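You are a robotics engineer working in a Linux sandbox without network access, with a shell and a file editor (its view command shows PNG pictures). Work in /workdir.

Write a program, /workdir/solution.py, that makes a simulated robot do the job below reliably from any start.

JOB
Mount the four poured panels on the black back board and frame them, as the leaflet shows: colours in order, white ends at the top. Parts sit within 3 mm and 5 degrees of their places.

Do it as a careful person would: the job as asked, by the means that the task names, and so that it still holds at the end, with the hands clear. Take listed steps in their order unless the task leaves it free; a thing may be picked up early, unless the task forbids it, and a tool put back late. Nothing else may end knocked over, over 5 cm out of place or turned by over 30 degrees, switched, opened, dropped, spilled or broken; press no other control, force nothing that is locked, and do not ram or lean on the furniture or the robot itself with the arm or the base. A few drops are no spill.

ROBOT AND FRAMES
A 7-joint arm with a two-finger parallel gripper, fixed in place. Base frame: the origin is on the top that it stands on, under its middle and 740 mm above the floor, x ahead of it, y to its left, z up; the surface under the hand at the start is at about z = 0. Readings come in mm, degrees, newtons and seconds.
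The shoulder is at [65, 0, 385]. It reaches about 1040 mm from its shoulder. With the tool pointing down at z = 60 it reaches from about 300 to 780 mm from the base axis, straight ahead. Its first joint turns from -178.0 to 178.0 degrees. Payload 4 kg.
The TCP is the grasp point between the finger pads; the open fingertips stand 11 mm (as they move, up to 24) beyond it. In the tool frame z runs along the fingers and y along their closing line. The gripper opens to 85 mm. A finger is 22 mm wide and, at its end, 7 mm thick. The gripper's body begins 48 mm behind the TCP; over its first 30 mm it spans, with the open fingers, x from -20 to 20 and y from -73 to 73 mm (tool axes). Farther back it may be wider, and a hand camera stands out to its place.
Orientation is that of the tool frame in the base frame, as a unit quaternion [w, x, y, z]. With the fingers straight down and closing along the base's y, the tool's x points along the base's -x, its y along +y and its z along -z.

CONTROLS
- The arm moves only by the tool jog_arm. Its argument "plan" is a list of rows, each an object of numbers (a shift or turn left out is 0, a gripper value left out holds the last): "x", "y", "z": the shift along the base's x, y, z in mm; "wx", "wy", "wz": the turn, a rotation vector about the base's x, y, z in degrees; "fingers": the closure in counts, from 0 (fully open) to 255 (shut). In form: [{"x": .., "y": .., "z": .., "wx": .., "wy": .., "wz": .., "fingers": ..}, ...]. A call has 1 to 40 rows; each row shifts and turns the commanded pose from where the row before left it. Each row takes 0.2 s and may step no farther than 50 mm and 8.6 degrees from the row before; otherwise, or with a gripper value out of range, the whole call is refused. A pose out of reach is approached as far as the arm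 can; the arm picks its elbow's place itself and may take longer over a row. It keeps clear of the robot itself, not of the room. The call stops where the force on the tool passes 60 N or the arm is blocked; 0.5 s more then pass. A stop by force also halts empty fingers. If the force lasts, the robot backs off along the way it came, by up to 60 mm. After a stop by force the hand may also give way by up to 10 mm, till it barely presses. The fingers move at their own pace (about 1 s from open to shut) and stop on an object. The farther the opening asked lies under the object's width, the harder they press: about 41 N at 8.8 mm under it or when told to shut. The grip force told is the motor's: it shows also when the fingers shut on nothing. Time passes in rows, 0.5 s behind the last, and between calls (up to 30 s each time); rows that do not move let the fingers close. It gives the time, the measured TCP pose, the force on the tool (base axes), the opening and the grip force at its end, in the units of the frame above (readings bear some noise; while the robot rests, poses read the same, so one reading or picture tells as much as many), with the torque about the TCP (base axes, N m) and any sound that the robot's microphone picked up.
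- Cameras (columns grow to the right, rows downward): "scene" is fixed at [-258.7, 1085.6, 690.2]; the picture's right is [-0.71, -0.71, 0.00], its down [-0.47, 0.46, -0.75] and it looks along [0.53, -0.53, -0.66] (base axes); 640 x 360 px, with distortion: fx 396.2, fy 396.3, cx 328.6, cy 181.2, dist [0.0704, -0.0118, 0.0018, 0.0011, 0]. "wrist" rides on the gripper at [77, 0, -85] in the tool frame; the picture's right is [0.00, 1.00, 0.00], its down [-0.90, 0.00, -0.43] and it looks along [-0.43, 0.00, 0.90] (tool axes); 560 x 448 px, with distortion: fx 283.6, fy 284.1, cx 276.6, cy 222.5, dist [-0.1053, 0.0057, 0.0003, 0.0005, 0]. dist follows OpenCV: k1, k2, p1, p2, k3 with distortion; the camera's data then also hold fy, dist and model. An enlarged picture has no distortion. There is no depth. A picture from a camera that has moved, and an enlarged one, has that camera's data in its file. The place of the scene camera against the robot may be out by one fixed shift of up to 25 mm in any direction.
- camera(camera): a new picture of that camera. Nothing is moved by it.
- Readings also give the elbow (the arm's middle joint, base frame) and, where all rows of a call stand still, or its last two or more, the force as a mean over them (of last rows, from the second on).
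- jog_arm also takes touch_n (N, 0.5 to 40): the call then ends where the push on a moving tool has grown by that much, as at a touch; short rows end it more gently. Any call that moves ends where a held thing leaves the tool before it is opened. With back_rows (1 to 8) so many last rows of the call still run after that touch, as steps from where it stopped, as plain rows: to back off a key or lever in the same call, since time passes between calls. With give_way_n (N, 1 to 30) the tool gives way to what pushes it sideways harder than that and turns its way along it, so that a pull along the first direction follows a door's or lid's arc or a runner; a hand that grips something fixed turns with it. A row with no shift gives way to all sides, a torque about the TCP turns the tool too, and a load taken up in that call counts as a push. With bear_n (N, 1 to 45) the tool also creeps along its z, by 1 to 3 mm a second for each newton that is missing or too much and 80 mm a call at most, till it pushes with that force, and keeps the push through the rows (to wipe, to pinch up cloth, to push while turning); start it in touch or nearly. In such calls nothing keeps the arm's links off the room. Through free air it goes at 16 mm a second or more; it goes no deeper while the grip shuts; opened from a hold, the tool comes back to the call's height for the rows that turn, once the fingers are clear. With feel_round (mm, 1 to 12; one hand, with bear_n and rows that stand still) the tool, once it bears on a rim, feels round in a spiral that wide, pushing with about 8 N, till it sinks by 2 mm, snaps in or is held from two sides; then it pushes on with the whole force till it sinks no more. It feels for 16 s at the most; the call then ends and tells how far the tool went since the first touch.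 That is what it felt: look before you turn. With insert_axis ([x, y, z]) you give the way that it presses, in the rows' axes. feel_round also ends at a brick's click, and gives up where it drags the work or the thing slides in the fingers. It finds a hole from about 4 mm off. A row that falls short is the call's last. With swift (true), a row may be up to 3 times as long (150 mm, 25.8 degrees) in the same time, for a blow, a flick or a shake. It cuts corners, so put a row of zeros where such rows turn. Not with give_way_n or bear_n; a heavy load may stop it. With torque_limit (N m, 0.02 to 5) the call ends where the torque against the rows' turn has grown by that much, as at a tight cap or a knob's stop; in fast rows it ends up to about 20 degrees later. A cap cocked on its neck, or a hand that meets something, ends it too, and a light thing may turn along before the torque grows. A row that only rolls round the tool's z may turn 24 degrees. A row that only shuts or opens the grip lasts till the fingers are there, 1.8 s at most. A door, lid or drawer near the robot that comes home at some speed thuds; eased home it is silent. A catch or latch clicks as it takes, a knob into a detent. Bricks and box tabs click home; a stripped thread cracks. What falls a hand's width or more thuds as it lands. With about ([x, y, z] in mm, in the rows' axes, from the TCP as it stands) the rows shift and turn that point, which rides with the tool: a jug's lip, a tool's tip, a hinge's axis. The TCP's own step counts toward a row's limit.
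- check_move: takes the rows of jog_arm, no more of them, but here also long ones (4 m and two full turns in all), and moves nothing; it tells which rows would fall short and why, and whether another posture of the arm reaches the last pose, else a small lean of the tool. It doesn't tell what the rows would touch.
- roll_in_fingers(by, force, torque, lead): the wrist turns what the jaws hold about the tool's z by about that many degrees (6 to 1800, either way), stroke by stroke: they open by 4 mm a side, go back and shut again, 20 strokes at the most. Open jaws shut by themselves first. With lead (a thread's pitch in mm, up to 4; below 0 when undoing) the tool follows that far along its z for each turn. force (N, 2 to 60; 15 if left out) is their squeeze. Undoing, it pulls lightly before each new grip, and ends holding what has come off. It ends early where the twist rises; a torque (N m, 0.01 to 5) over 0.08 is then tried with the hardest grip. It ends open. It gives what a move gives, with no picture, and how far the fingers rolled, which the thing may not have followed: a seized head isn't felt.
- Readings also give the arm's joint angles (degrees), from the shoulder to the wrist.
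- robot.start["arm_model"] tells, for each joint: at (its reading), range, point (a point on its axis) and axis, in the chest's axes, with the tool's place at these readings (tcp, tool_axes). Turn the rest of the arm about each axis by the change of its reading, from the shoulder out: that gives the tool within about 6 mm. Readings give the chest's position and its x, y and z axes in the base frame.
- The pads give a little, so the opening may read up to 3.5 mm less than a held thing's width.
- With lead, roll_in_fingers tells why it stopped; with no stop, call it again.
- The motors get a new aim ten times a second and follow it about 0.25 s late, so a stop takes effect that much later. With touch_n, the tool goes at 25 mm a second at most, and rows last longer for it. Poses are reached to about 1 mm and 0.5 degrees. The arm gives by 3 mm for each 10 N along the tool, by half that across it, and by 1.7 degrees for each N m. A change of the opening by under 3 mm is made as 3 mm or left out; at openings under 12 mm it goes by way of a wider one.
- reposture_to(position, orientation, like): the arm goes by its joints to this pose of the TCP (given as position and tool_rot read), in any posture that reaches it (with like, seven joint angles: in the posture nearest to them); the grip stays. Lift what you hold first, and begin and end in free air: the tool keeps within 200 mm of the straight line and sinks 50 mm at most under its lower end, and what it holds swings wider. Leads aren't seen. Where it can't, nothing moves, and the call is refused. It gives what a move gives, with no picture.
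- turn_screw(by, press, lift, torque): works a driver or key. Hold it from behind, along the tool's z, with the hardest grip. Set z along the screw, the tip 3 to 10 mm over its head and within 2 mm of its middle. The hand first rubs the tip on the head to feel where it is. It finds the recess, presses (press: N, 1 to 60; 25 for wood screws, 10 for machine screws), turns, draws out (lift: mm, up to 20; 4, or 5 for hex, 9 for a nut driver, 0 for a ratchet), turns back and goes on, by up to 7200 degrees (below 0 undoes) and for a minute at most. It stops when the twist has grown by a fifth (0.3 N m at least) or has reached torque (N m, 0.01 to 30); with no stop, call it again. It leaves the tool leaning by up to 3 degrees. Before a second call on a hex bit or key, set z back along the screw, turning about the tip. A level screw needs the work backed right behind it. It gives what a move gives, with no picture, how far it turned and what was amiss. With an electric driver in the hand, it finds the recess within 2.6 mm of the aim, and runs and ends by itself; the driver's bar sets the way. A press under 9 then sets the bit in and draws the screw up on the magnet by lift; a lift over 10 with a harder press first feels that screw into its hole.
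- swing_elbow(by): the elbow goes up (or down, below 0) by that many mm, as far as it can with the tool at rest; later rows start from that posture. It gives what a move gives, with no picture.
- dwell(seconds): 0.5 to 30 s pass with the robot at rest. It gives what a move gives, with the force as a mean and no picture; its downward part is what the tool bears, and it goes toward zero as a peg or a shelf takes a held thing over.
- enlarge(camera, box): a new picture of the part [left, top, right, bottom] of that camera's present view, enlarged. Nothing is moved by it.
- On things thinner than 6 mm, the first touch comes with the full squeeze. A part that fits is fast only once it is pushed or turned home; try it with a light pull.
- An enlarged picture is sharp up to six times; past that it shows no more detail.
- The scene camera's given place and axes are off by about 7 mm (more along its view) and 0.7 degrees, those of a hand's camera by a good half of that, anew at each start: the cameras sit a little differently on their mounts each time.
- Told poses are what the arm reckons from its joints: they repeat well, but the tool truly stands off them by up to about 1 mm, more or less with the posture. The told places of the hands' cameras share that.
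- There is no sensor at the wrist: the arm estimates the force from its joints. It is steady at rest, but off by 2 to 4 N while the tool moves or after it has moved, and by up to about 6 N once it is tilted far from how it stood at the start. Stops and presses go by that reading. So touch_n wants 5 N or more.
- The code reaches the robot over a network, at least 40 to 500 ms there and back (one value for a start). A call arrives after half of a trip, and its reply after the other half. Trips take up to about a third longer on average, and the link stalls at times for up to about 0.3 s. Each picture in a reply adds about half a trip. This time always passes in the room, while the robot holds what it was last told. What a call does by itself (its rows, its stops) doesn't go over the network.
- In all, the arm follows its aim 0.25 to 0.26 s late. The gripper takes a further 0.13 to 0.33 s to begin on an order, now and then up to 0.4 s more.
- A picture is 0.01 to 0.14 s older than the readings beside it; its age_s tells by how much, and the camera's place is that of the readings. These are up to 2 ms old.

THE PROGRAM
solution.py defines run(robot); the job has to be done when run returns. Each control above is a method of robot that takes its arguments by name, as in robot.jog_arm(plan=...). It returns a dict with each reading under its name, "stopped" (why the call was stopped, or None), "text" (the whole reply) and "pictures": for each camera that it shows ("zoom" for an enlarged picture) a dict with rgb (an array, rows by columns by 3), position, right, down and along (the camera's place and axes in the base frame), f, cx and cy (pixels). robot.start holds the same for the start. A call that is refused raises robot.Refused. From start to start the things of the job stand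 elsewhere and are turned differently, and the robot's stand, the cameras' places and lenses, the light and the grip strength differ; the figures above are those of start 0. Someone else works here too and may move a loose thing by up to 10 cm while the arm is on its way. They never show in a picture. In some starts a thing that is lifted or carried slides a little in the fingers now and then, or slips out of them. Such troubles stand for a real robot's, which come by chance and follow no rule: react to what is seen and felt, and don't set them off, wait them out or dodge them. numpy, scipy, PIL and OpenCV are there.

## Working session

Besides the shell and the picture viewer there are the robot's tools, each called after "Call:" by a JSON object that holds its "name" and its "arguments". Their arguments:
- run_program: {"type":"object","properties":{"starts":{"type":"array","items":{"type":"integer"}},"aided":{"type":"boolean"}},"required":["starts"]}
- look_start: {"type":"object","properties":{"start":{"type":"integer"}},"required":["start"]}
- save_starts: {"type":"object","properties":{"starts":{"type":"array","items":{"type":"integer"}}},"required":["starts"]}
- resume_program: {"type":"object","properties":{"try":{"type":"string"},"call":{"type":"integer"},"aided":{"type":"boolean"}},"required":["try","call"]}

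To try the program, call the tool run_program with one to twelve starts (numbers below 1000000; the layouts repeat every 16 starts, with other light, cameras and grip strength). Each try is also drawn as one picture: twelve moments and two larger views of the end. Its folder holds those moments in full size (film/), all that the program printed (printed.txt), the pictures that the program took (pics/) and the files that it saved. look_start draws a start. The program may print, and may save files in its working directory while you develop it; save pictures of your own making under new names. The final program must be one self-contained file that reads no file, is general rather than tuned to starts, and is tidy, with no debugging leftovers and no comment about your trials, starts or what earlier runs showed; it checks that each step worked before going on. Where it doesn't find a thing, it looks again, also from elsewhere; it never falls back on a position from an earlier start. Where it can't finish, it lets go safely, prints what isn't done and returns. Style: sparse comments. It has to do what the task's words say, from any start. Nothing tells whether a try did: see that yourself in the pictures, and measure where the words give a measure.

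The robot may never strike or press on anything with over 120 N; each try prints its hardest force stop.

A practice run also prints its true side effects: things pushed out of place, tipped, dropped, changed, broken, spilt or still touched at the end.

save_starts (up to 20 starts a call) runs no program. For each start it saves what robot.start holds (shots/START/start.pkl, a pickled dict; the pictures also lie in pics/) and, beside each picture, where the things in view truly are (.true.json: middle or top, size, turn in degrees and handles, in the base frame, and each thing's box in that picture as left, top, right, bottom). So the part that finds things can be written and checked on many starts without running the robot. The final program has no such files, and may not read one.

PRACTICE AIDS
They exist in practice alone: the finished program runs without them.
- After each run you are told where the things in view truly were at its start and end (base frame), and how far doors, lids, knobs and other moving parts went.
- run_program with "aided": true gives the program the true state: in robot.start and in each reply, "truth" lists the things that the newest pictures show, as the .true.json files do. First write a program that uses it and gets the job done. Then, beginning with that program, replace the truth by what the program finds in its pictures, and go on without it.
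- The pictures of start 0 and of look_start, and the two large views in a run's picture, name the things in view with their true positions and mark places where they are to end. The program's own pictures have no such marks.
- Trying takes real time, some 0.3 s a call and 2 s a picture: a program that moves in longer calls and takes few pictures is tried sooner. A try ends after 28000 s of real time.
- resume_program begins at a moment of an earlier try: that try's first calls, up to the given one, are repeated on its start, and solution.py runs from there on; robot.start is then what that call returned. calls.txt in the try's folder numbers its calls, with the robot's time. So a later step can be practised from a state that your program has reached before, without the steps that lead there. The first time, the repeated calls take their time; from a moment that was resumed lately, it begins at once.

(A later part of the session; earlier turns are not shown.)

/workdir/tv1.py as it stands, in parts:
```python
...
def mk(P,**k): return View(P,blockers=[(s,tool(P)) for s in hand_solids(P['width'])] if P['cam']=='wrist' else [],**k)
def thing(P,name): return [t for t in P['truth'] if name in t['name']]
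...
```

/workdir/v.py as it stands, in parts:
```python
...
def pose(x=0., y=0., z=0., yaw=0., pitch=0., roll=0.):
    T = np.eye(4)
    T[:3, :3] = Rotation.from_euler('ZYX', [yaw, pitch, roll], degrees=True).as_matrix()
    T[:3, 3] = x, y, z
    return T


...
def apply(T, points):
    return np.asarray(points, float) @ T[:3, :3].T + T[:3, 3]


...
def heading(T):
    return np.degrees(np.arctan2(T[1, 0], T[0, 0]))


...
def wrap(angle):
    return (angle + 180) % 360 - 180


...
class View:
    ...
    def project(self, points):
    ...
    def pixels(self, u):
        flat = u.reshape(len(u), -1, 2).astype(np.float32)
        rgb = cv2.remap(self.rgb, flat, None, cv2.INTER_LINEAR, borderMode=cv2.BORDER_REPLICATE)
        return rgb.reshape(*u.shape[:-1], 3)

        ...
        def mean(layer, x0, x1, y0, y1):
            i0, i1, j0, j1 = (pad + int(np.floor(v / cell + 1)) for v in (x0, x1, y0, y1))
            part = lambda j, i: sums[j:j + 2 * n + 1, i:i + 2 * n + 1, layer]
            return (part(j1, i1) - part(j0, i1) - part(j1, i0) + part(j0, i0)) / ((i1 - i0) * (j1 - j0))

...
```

View /workdir/m_scene.png

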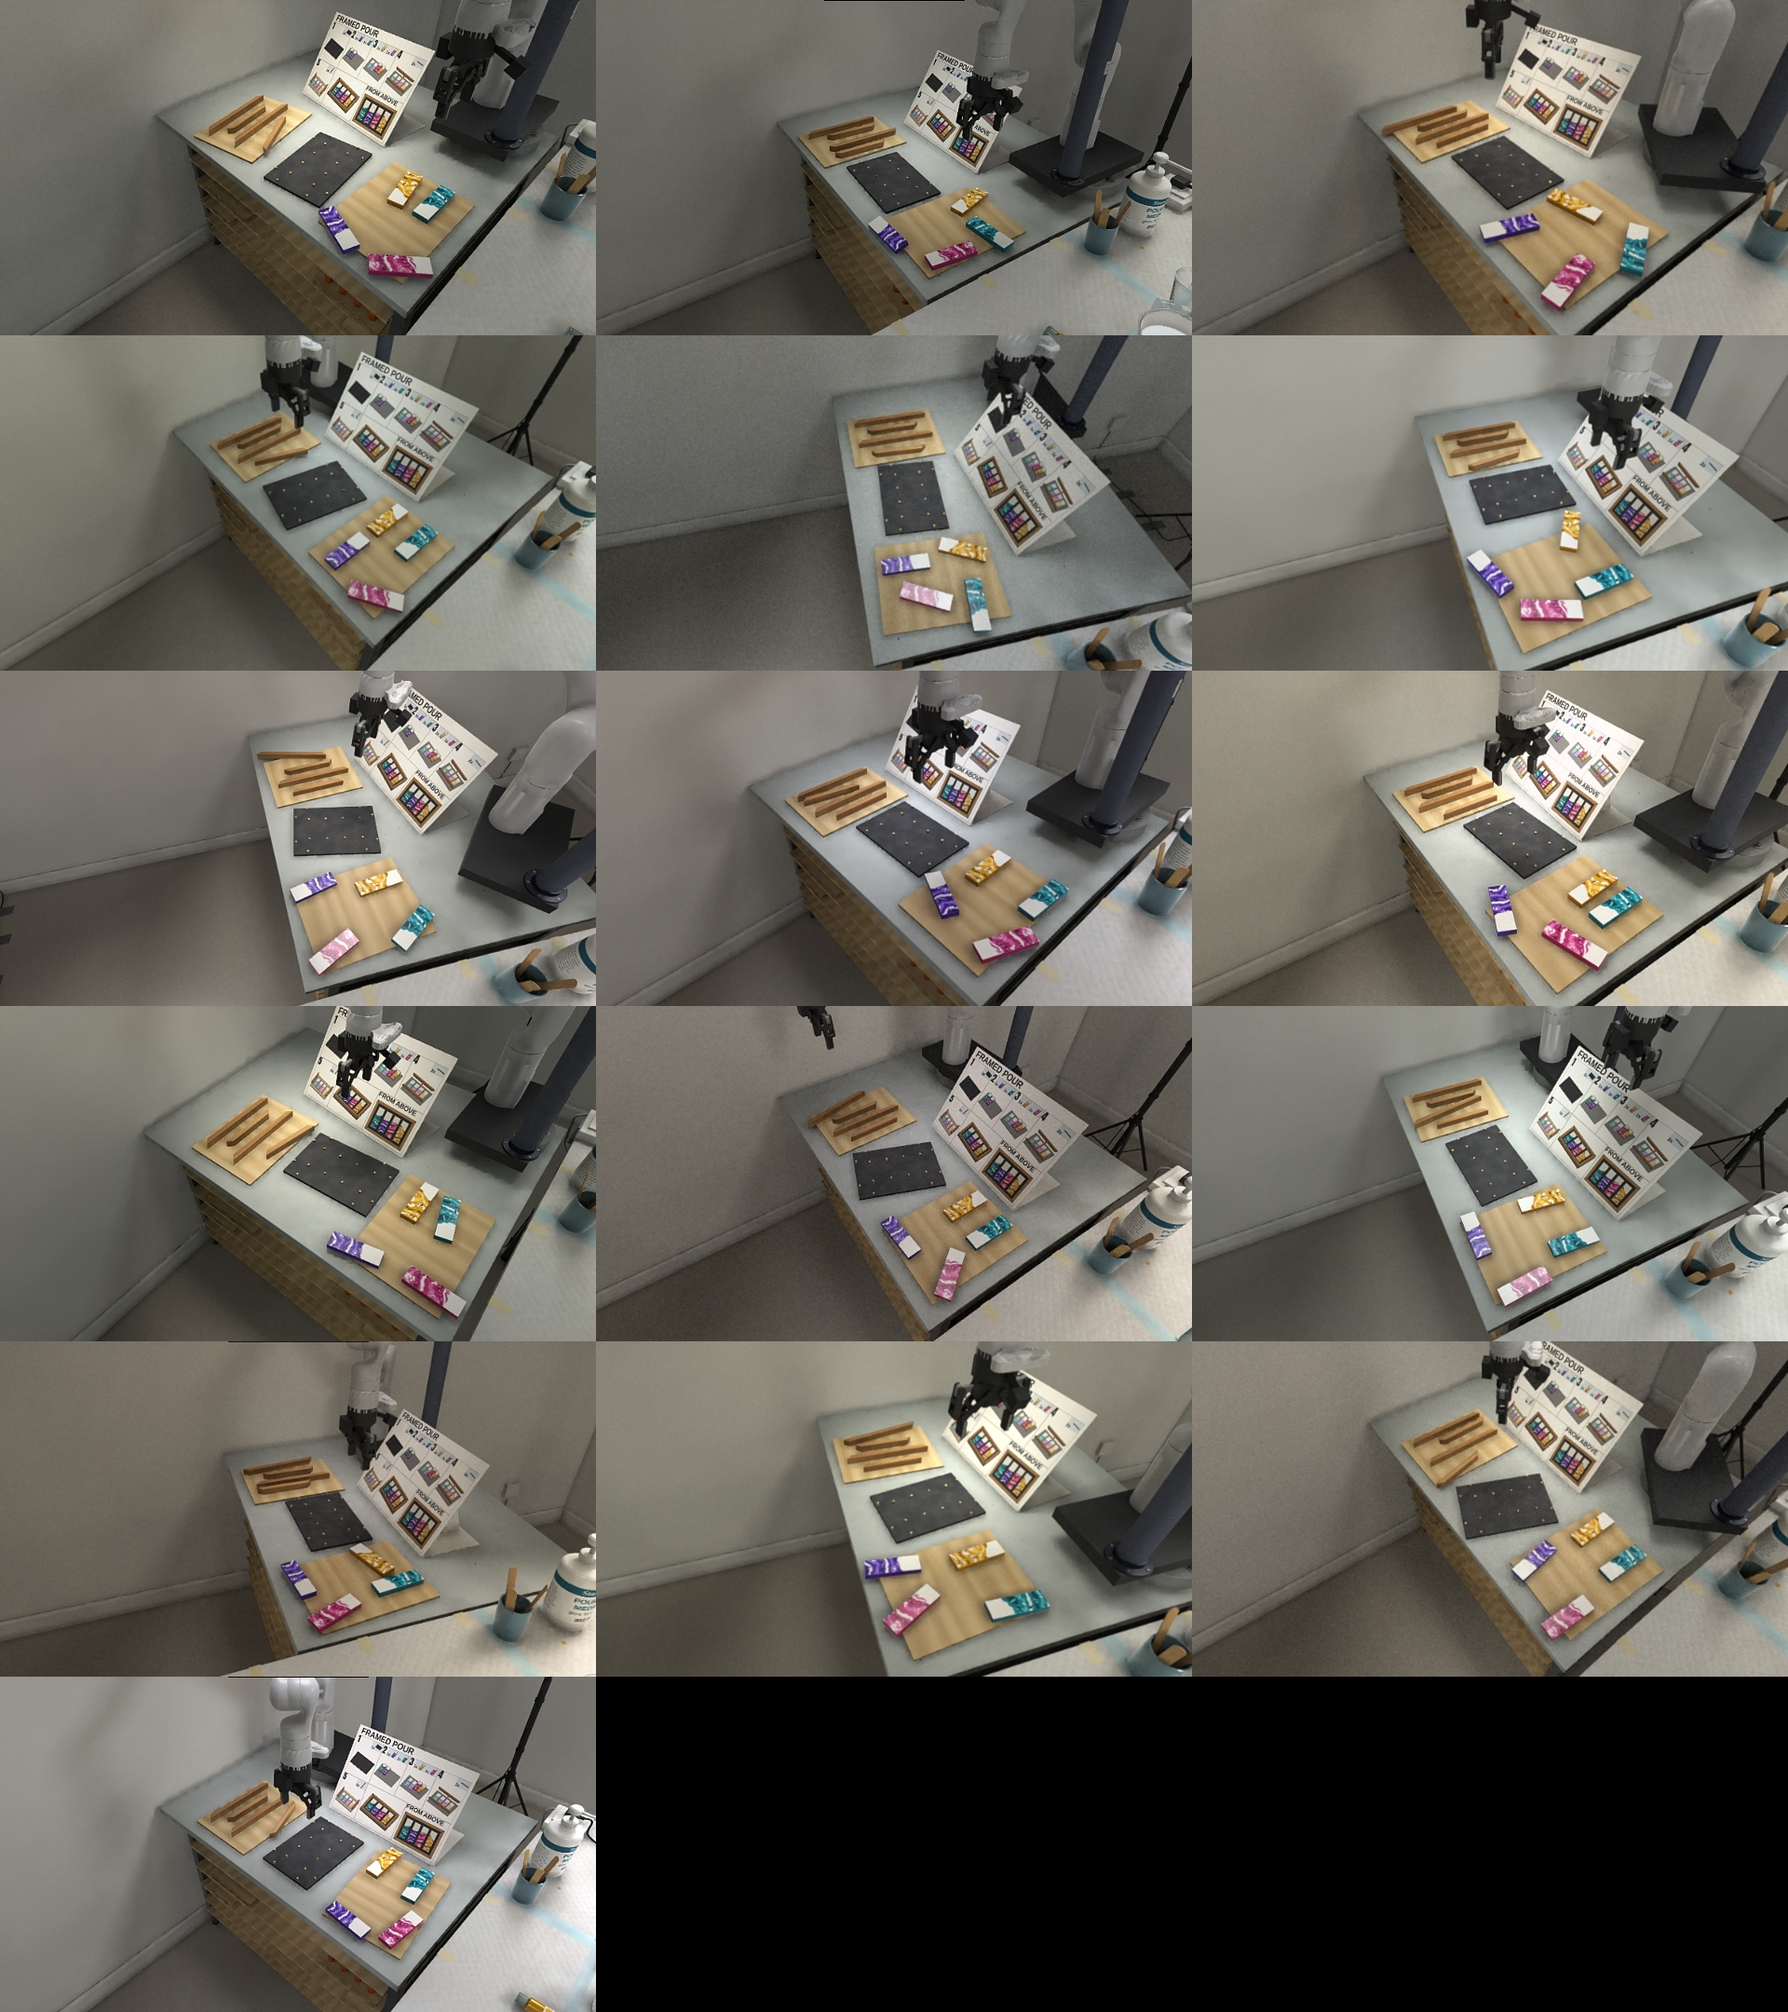

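```bash
cd /workdir; python3 - <<'E'
import pickle,numpy as np,json
for s in range(16):
    d=pickle.load(open(f'shots/{s}/start.pkl','rb'))
    m=d['arm_model']
    if s==0: print(list(d.keys())); print(m)
    tr=[t for c in('scene','wrist') for t in json.load(open(f'shots/{s}/pics/000_{c}.true.json'))['things']]
    g=lambda n:[t for t in tr if n in t['name']]
    b=g('black')[0]; pb=g('panel board')[0]; rb=g('rail board')
    ax=np.array(pb['centre'][:2])-b['centre'][:2]; ax=np.degrees(np.arctan2(ax[1],ax[0]))
    print(s,d['chest position'],d['joint angles'],d['tool_rot'],round((b['yaw']-ax+180)%360-180), round((b['yaw']-pb['yaw']+180)%360-180),np.round(d['pictures']['scene']['position']))
E
cat runs/008_start19/log.txt | cut -c1-220 | awk 'NR%2==1' | head -30
```

```text
['stopped', 'text', 'clock', 'position', 'tool_rot', 'force', 'ft_torque', 'width', 'grasp_force', 'joint angles', 'elbow', 'chest position', 'chest axes', 'pictures', 'arm_model']
{'at': [94.22, 26.35, -8.07, 90.03, 3.98, 63.86, 76.77], 'range': [[-175.0, 175.0], [-126.0, 126.0], [-175.0, 175.0], [2.0, 145.0], [-175.0, 175.0], [-117.0, 117.0], [-175.0, 175.0]], 'point': [[60.0, 0.0, -128.3], [65.4, 0.4, 0.0], [64.9, 94.0, 188.6], [51.8, 185.9, 377.5], [2.7, 366.8, 286.2], [-19.2, 459.4, 239.6], [-19.4, 459.5, 72.1]], 'axis': [[0.0, 0.0, 1.0], [-0.9973, -0.0735, 0.0], [0.0326, -0.4427, -0.8961], [-0.9782, -0.1983, 0.0624], [0.2053, -0.8743, 0.4399], [-0.9735, -0.2286, -0.0001], [0.0001, -0.0007, 1.0]], 'slides': [False, False, False, False, False, False, False], 'tcp': [-19.4, 459.6, -69.9], 'tool_axes': [[-1.0, 0.0003, 0.0001], [0.0003, 1.0, 0.0007], [-0.0001, 0.0007, -1.0]]}
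0 [-0.1, 0.0, 384.8] [94.2, 26.4, -8.1, 90.0, 4.0, 63.9, 76.8] [0.0, 0.0, 1.0, 0.0] 97 98 [-259. 1086.  690.]
1 [0.2, 0.0, 384.8] [92.8, 26.5, -6.6, 91.3, 3.3, 62.4, 79.7] [0.0, 0.001, 1.0, 0.0] -7 -1 [-660. 1129.  813.]
2 [-0.2, 0.2, 384.9] [-9.5, 37.0, -48.3, 85.0, 28.4, 70.8, 137.4] [0.0, 0.0, 1.0, 0.0] 2 -1 [397. 955. 628.]
3 [0.1, -0.0, 384.9] [31.3, 33.6, -10.5, 80.2, 6.0, 66.9, 137.1] [-0.003, 0.004, 1.0, 0.001] 75 76 [874. 877. 796.]
go 1.4 [543.6, 11.9, 339.3] [0.001, 0.0, 1.0, 0.0] F [0.0, -0.1, 0.1] T [0.02, -0.02, 0.02] w 85.1 0.2 J [-29, 36, -52, 82, 29, 75, 154] E [271, -126, 726] None 
 5.5 [415.2, 343.6, 300.1] [-0.001, 0.297, 0.955, 0.001] F [-0.1, 0.6, -0.2] T [-0.11, -0.12, 0.02] w 85.1 0.1 J [19, 36, -41, 85, 24, 67, 81] E [294, 76, 724] None 
 10.3 [390.2, 334.1, 249.4] [-0.001, 0.922, 0.387, -0.004] F [-0.5, 0.5, 0.9] T [-0.05, -0.1, -0.06] w 85.1 0.0 J [35, 32, -14, 94, 8, 54, -7] E [244, 125, 741] None 
 15.0 [379.5, 375.2, 161.7] [0.002, 0.925, -0.38, -0.001] F [1.5, 0.0, 0.1] T [-0.06, 0.18, -0.01] w 85.1 0.1 J [56, 41, 10, 95, -10, 44, -85] E [219, 229, 698] None 
 19.7 [377.2, 321.1, 141.1] [0.0, 0.923, 0.384, 0.004] F [1.1, -0.9, 1.1] T [0.01, 0.27, 0.01] w 85.1 0.0 J [36, 40, -13, 104, 15, 35, -13] E [283, 157, 704] None 
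 23.7 [379.7, 579.1, 319.4] [-0.043, 0.858, 0.507, 0.073] F [-0.3, -0.4, 1.4] T [-0.05, -0.13, -0.01] w 85.1 0.2 J [53, 46, -18, 54, 15, 70, -7] E [246, 241, 673] None 
 27.4 [260.1, 657.3, 158.2] [-0.003, 0.824, 0.566, -0.001] F [0.6, -0.2, 0.7] T [0.0, 0.01, -0.02] w 85.1 0.1 J [67, 67, -17, 39, 16, 74, -10] E [210, 357, 548] None 
 31.7 [257.7, 676.4, 120.5] [0.002, 0.996, 0.0, 0.089] F [0.4, -0.9, 0.0] T [0.01, 0.09, -0.05] w 85.1 0.1 J [78, 70, 0, 39, 10, 69, -81] E [148, 386, 527] None 
 34.6 [396.7, 624.5, 136.8] [-0.001, 0.985, -0.001, 0.17] F [0.7, -0.1, 0.1] T [-0.09, 0.01, 0.03] w 85.1 0.0 J [71, 65, 5, 50, 16, 58, -77] E [188, 360, 562] None 
 37.1 [436.8, 574.9, 128.9] [0.001, 1.0, 0.002, 0.001] F [-0.8, 0.6, 0.6] T [-0.17, -0.11, -0.01] w 85.1 0.0 J [54, 68, -6, 40, 6, 71, -59] E [288, 317, 540] None 
 41.1 [432.5, 668.0, 137.0] [-0.085, 0.865, 0.469, 0.154] F [-0.2, 0.4, 0.8] T [-0.1, 0.11, -0.07] w 85.1 0.1 J [56, 64, -14, 52, 20, 43, -15] E [276, 312, 564] None 
 45.0 [477.5, 644.4, 107.9] [-0.084, 0.864, 0.473, 0.151] F [-0.1, 0.3, 1.6] T [-0.06, 0.04, -0.03] w 85.1 0.0 J [51, 68, -15, 51, 20, 42, -9] E [307, 299, 543] None 
 49.0 [282.4, 625.1, 158.8] [0.003, 1.0, -0.002, -0.001] F [-0.2, -0.4, 1.0] T [-0.03, 0.1, -0.08] w 85.1 0.1 J [68, 62, -4, 48, 4, 69, -72] E [201, 344, 580] None 
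 51.3 [277.0, 575.3, 129.0] [0.001, 1.0, 0.002, 0.001] F [-0.1, 0.4, 1.7] T [-0.05, -0.02, 0.09] w 85.1 0.1 J [67, 57, -4, 66, 5, 56, -72] E [203, 323, 611] None 
 58.0 [379.1, 65.5, 328.4] [-0.002, 0.995, 0.098, -0.004] F [-1.1, -1.0, 1.1] T [0.12, -0.23, -0.03] w 85.1 0.1 J [6, 8, -5, 113, 0, 59, 0] E [120, 2, 801] None 
 61.2 [362.8, 36.8, 161.9] [0.002, 1.0, -0.024, 0.002] F [0.6, -0.1, 0.5] T [-0.07, 0.01, -0.05] w 85.1 0.2 J [6, 26, 0, 131, 0, 21, -10] E [245, 15, 762] None 
 63.6 [355.2, -12.9, 132.1] [-0.003, 1.0, -0.03, 0.0] F [-1.0, 0.4, 0.5] T [-0.1, -0.15, 0.05] w 85.1 0.1 J [-4, 31, -1, 134, 2, 14, -2] E [275, -23, 746] None 
 66.7 [346.4, 136.9, 161.6] [-0.001, 1.0, -0.015, 0.002] F [0.0, -0.4, 0.6] T [0.15, -0.06, 0.01] w 85.1 0.0 J [27, 27, 2, 129, -2, 23, -24] E [232, 82, 760] None 
 69.0 [340.1, 88.3, 131.6] [0.0, 1.0, -0.015, 0.001] F [-0.3, 0.5, 0.0] T [-0.08, -0.1, -0.07] w 85.1 0.0 J [17, 30, 0, 134, -1, 14, -17] E [267, 61, 745] None 
 71.2 [344.6, 82.6, 161.9] [0.004, 1.0, -0.02, -0.001] F [0.3, 0.5, 0.4] T [-0.04, -0.07, 0.03] w 85.1 0.0 J [17, 25, 1, 132, -1, 21, -17] E [236, 50, 763] None 
 73.5 [338.5, 33.8, 131.6] [-0.002, 1.0, -0.02, -0.002] F [0.6, 0.4, -0.2] T [-0.01, 0.09, 0.1] w 85.1 0.0 J [5, 30, 0, 137, 0, 12, -8] E [272, 16, 748] None 
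 76.6 [371.1, 220.8, 162.1] [0.0, 0.983, -0.181, 0.001] F [-0.7, -0.1, 1.6] T [0.0, -0.09, 0.07] w 85.1 0.0 J [42, 31, 10, 118, -10, 30, -45] E [226, 148, 742] None 
 78.9 [348.8, 176.5, 132.0] [0.0, 0.983, -0.181, 0.001] F [-1.4, -0.5, 0.6] T [0.15, -0.13, -0.02] w 85.1 0.0 J [37, 33, 7, 127, -11, 20, -40] E [248, 135, 735] None Traceback (most recent call last):
  File "<stdin>", line 8, in <module>
IndexError: list index out of range
```

```bash
cd /workdir; python3 - <<'E'
import pickle,numpy as np,json
for s in range(16):
    d=pickle.load(open(f'shots/{s}/start.pkl','rb'))
    tr=[t for c in('scene','wrist') for t in json.load(open(f'shots/{s}/pics/000_{c}.true.json'))['things']]
    g=lambda n:[t for t in tr if n in t['name']]
    b=g('black')[0]
    p=np.mean([t['centre'][:2] for t in g('poured')],0); r=np.mean([t['centre'][:2] for t in g('oak')],0)
    ang=lambda v:np.degrees(np.arctan2(v[1],v[0])); w=lambda a:round((a+180)%360-180)
    cam=np.array(d['pictures']['scene']['position'][:2])
    lf=g('leaflet')
    print(s,d['joint angles'][6],'yaw-row',w(b['yaw']-ang(p-r)),'top-vs-awaycam',w(b['yaw']+90-ang(np.array(b['centre'][:2])-cam)),'leaf', lf and (w(b['yaw']+90-ang(np.array(lf[0]['centre'][:2])-b['centre'][:2])), w(b['yaw']-lf[0]['yaw'])), np.round(d['arm_model']['point'][0]),np.round(d['chest position']))
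E
```

```text
0 76.8 yaw-row 101 top-vs-awaycam 55 leaf [] [  60.    0. -128.] [ -0.   0. 385.]
1 79.7 yaw-row -1 top-vs-awaycam -60 leaf [] [  60.    0. -128.] [  0.   0. 385.]
2 137.4 yaw-row 1 top-vs-awaycam -53 leaf (-21, -5) [  60.    0. -128.] [ -0.   0. 385.]
3 137.1 yaw-row 78 top-vs-awaycam 28 leaf (80, 76) [  60.    0. -128.] [  0.  -0. 385.]
4 126.2 yaw-row 174 top-vs-awaycam 99 leaf (-176, 168) [  60.    0. -128.] [  0.   0. 385.]
5 121.5 yaw-row -91 top-vs-awaycam -158 leaf (-73, -95) [  60.    0. -128.] [  0.  -0. 385.]
6 138.6 yaw-row 77 top-vs-awaycam 8 leaf (54, 66) [  60.    0. -128.] [ -0.  -0. 385.]
7 103.5 yaw-row -1 top-vs-awaycam -48 leaf (-25, 3) [  60.    0. -128.] [ -0.  -0. 385.]
8 113.9 yaw-row 6 top-vs-awaycam -47 leaf (-15, 10) [  60.    0. -128.] [  0.   0. 385.]
9 120.5 yaw-row 7 top-vs-awaycam -29 leaf (-14, 11) [  60.    0. -128.] [  0.  -0. 385.]
10 -148.8 yaw-row 70 top-vs-awaycam 11 leaf [] [  60.    0. -128.] [  0.   0. 385.]
11 102.0 yaw-row 3 top-vs-awaycam -62 leaf (24, -4) [  60.    0. -128.] [ -0.  -0. 385.]
12 116.8 yaw-row -1 top-vs-awaycam -68 leaf (8, -2) [  60.    0. -128.] [ -0.   0. 385.]
13 101.9 yaw-row 98 top-vs-awaycam 31 leaf (75, 90) [  60.    0. -128.] [  0.  -0. 385.]
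14 142.2 yaw-row 65 top-vs-awaycam 16 leaf (47, 67) [  60.    0. -128.] [  0.  -0. 385.]
15 135.4 yaw-row 90 top-vs-awaycam 47 leaf (108, 89) [  60.    0. -128.] [  0.   0. 385.]
```

```bash
cd /workdir; cat > t.py <<'E'
from tv1 import *
cal=pickle.load(open('cal.pkl','rb')); ims=[]
for f in sorted(cal)[3:5]:
    L=pickle.load(open(f,'rb')); m,T,g=cal[f]; b=thing(L[0],'black')[0]
    if abs(wrap(heading(T)-b['yaw']))>90: T=T@pose(yaw=180)
    v=mk([P for P in L if P['tag']=='board'][1],mount=m)
    xs,ys=np.meshgrid(np.arange(-145,145,.4),np.arange(105,-105,-.4))
    im=v.pixels(v.project(apply(T,np.dstack([xs,ys,0*xs+11]))))
    ims.append(np.clip(im*2.2,0,255).astype(np.uint8))
cv2.imwrite('t1.png',np.hstack(ims)[...,::-1])
E
python3 t.py
```

```text
(no output)
```

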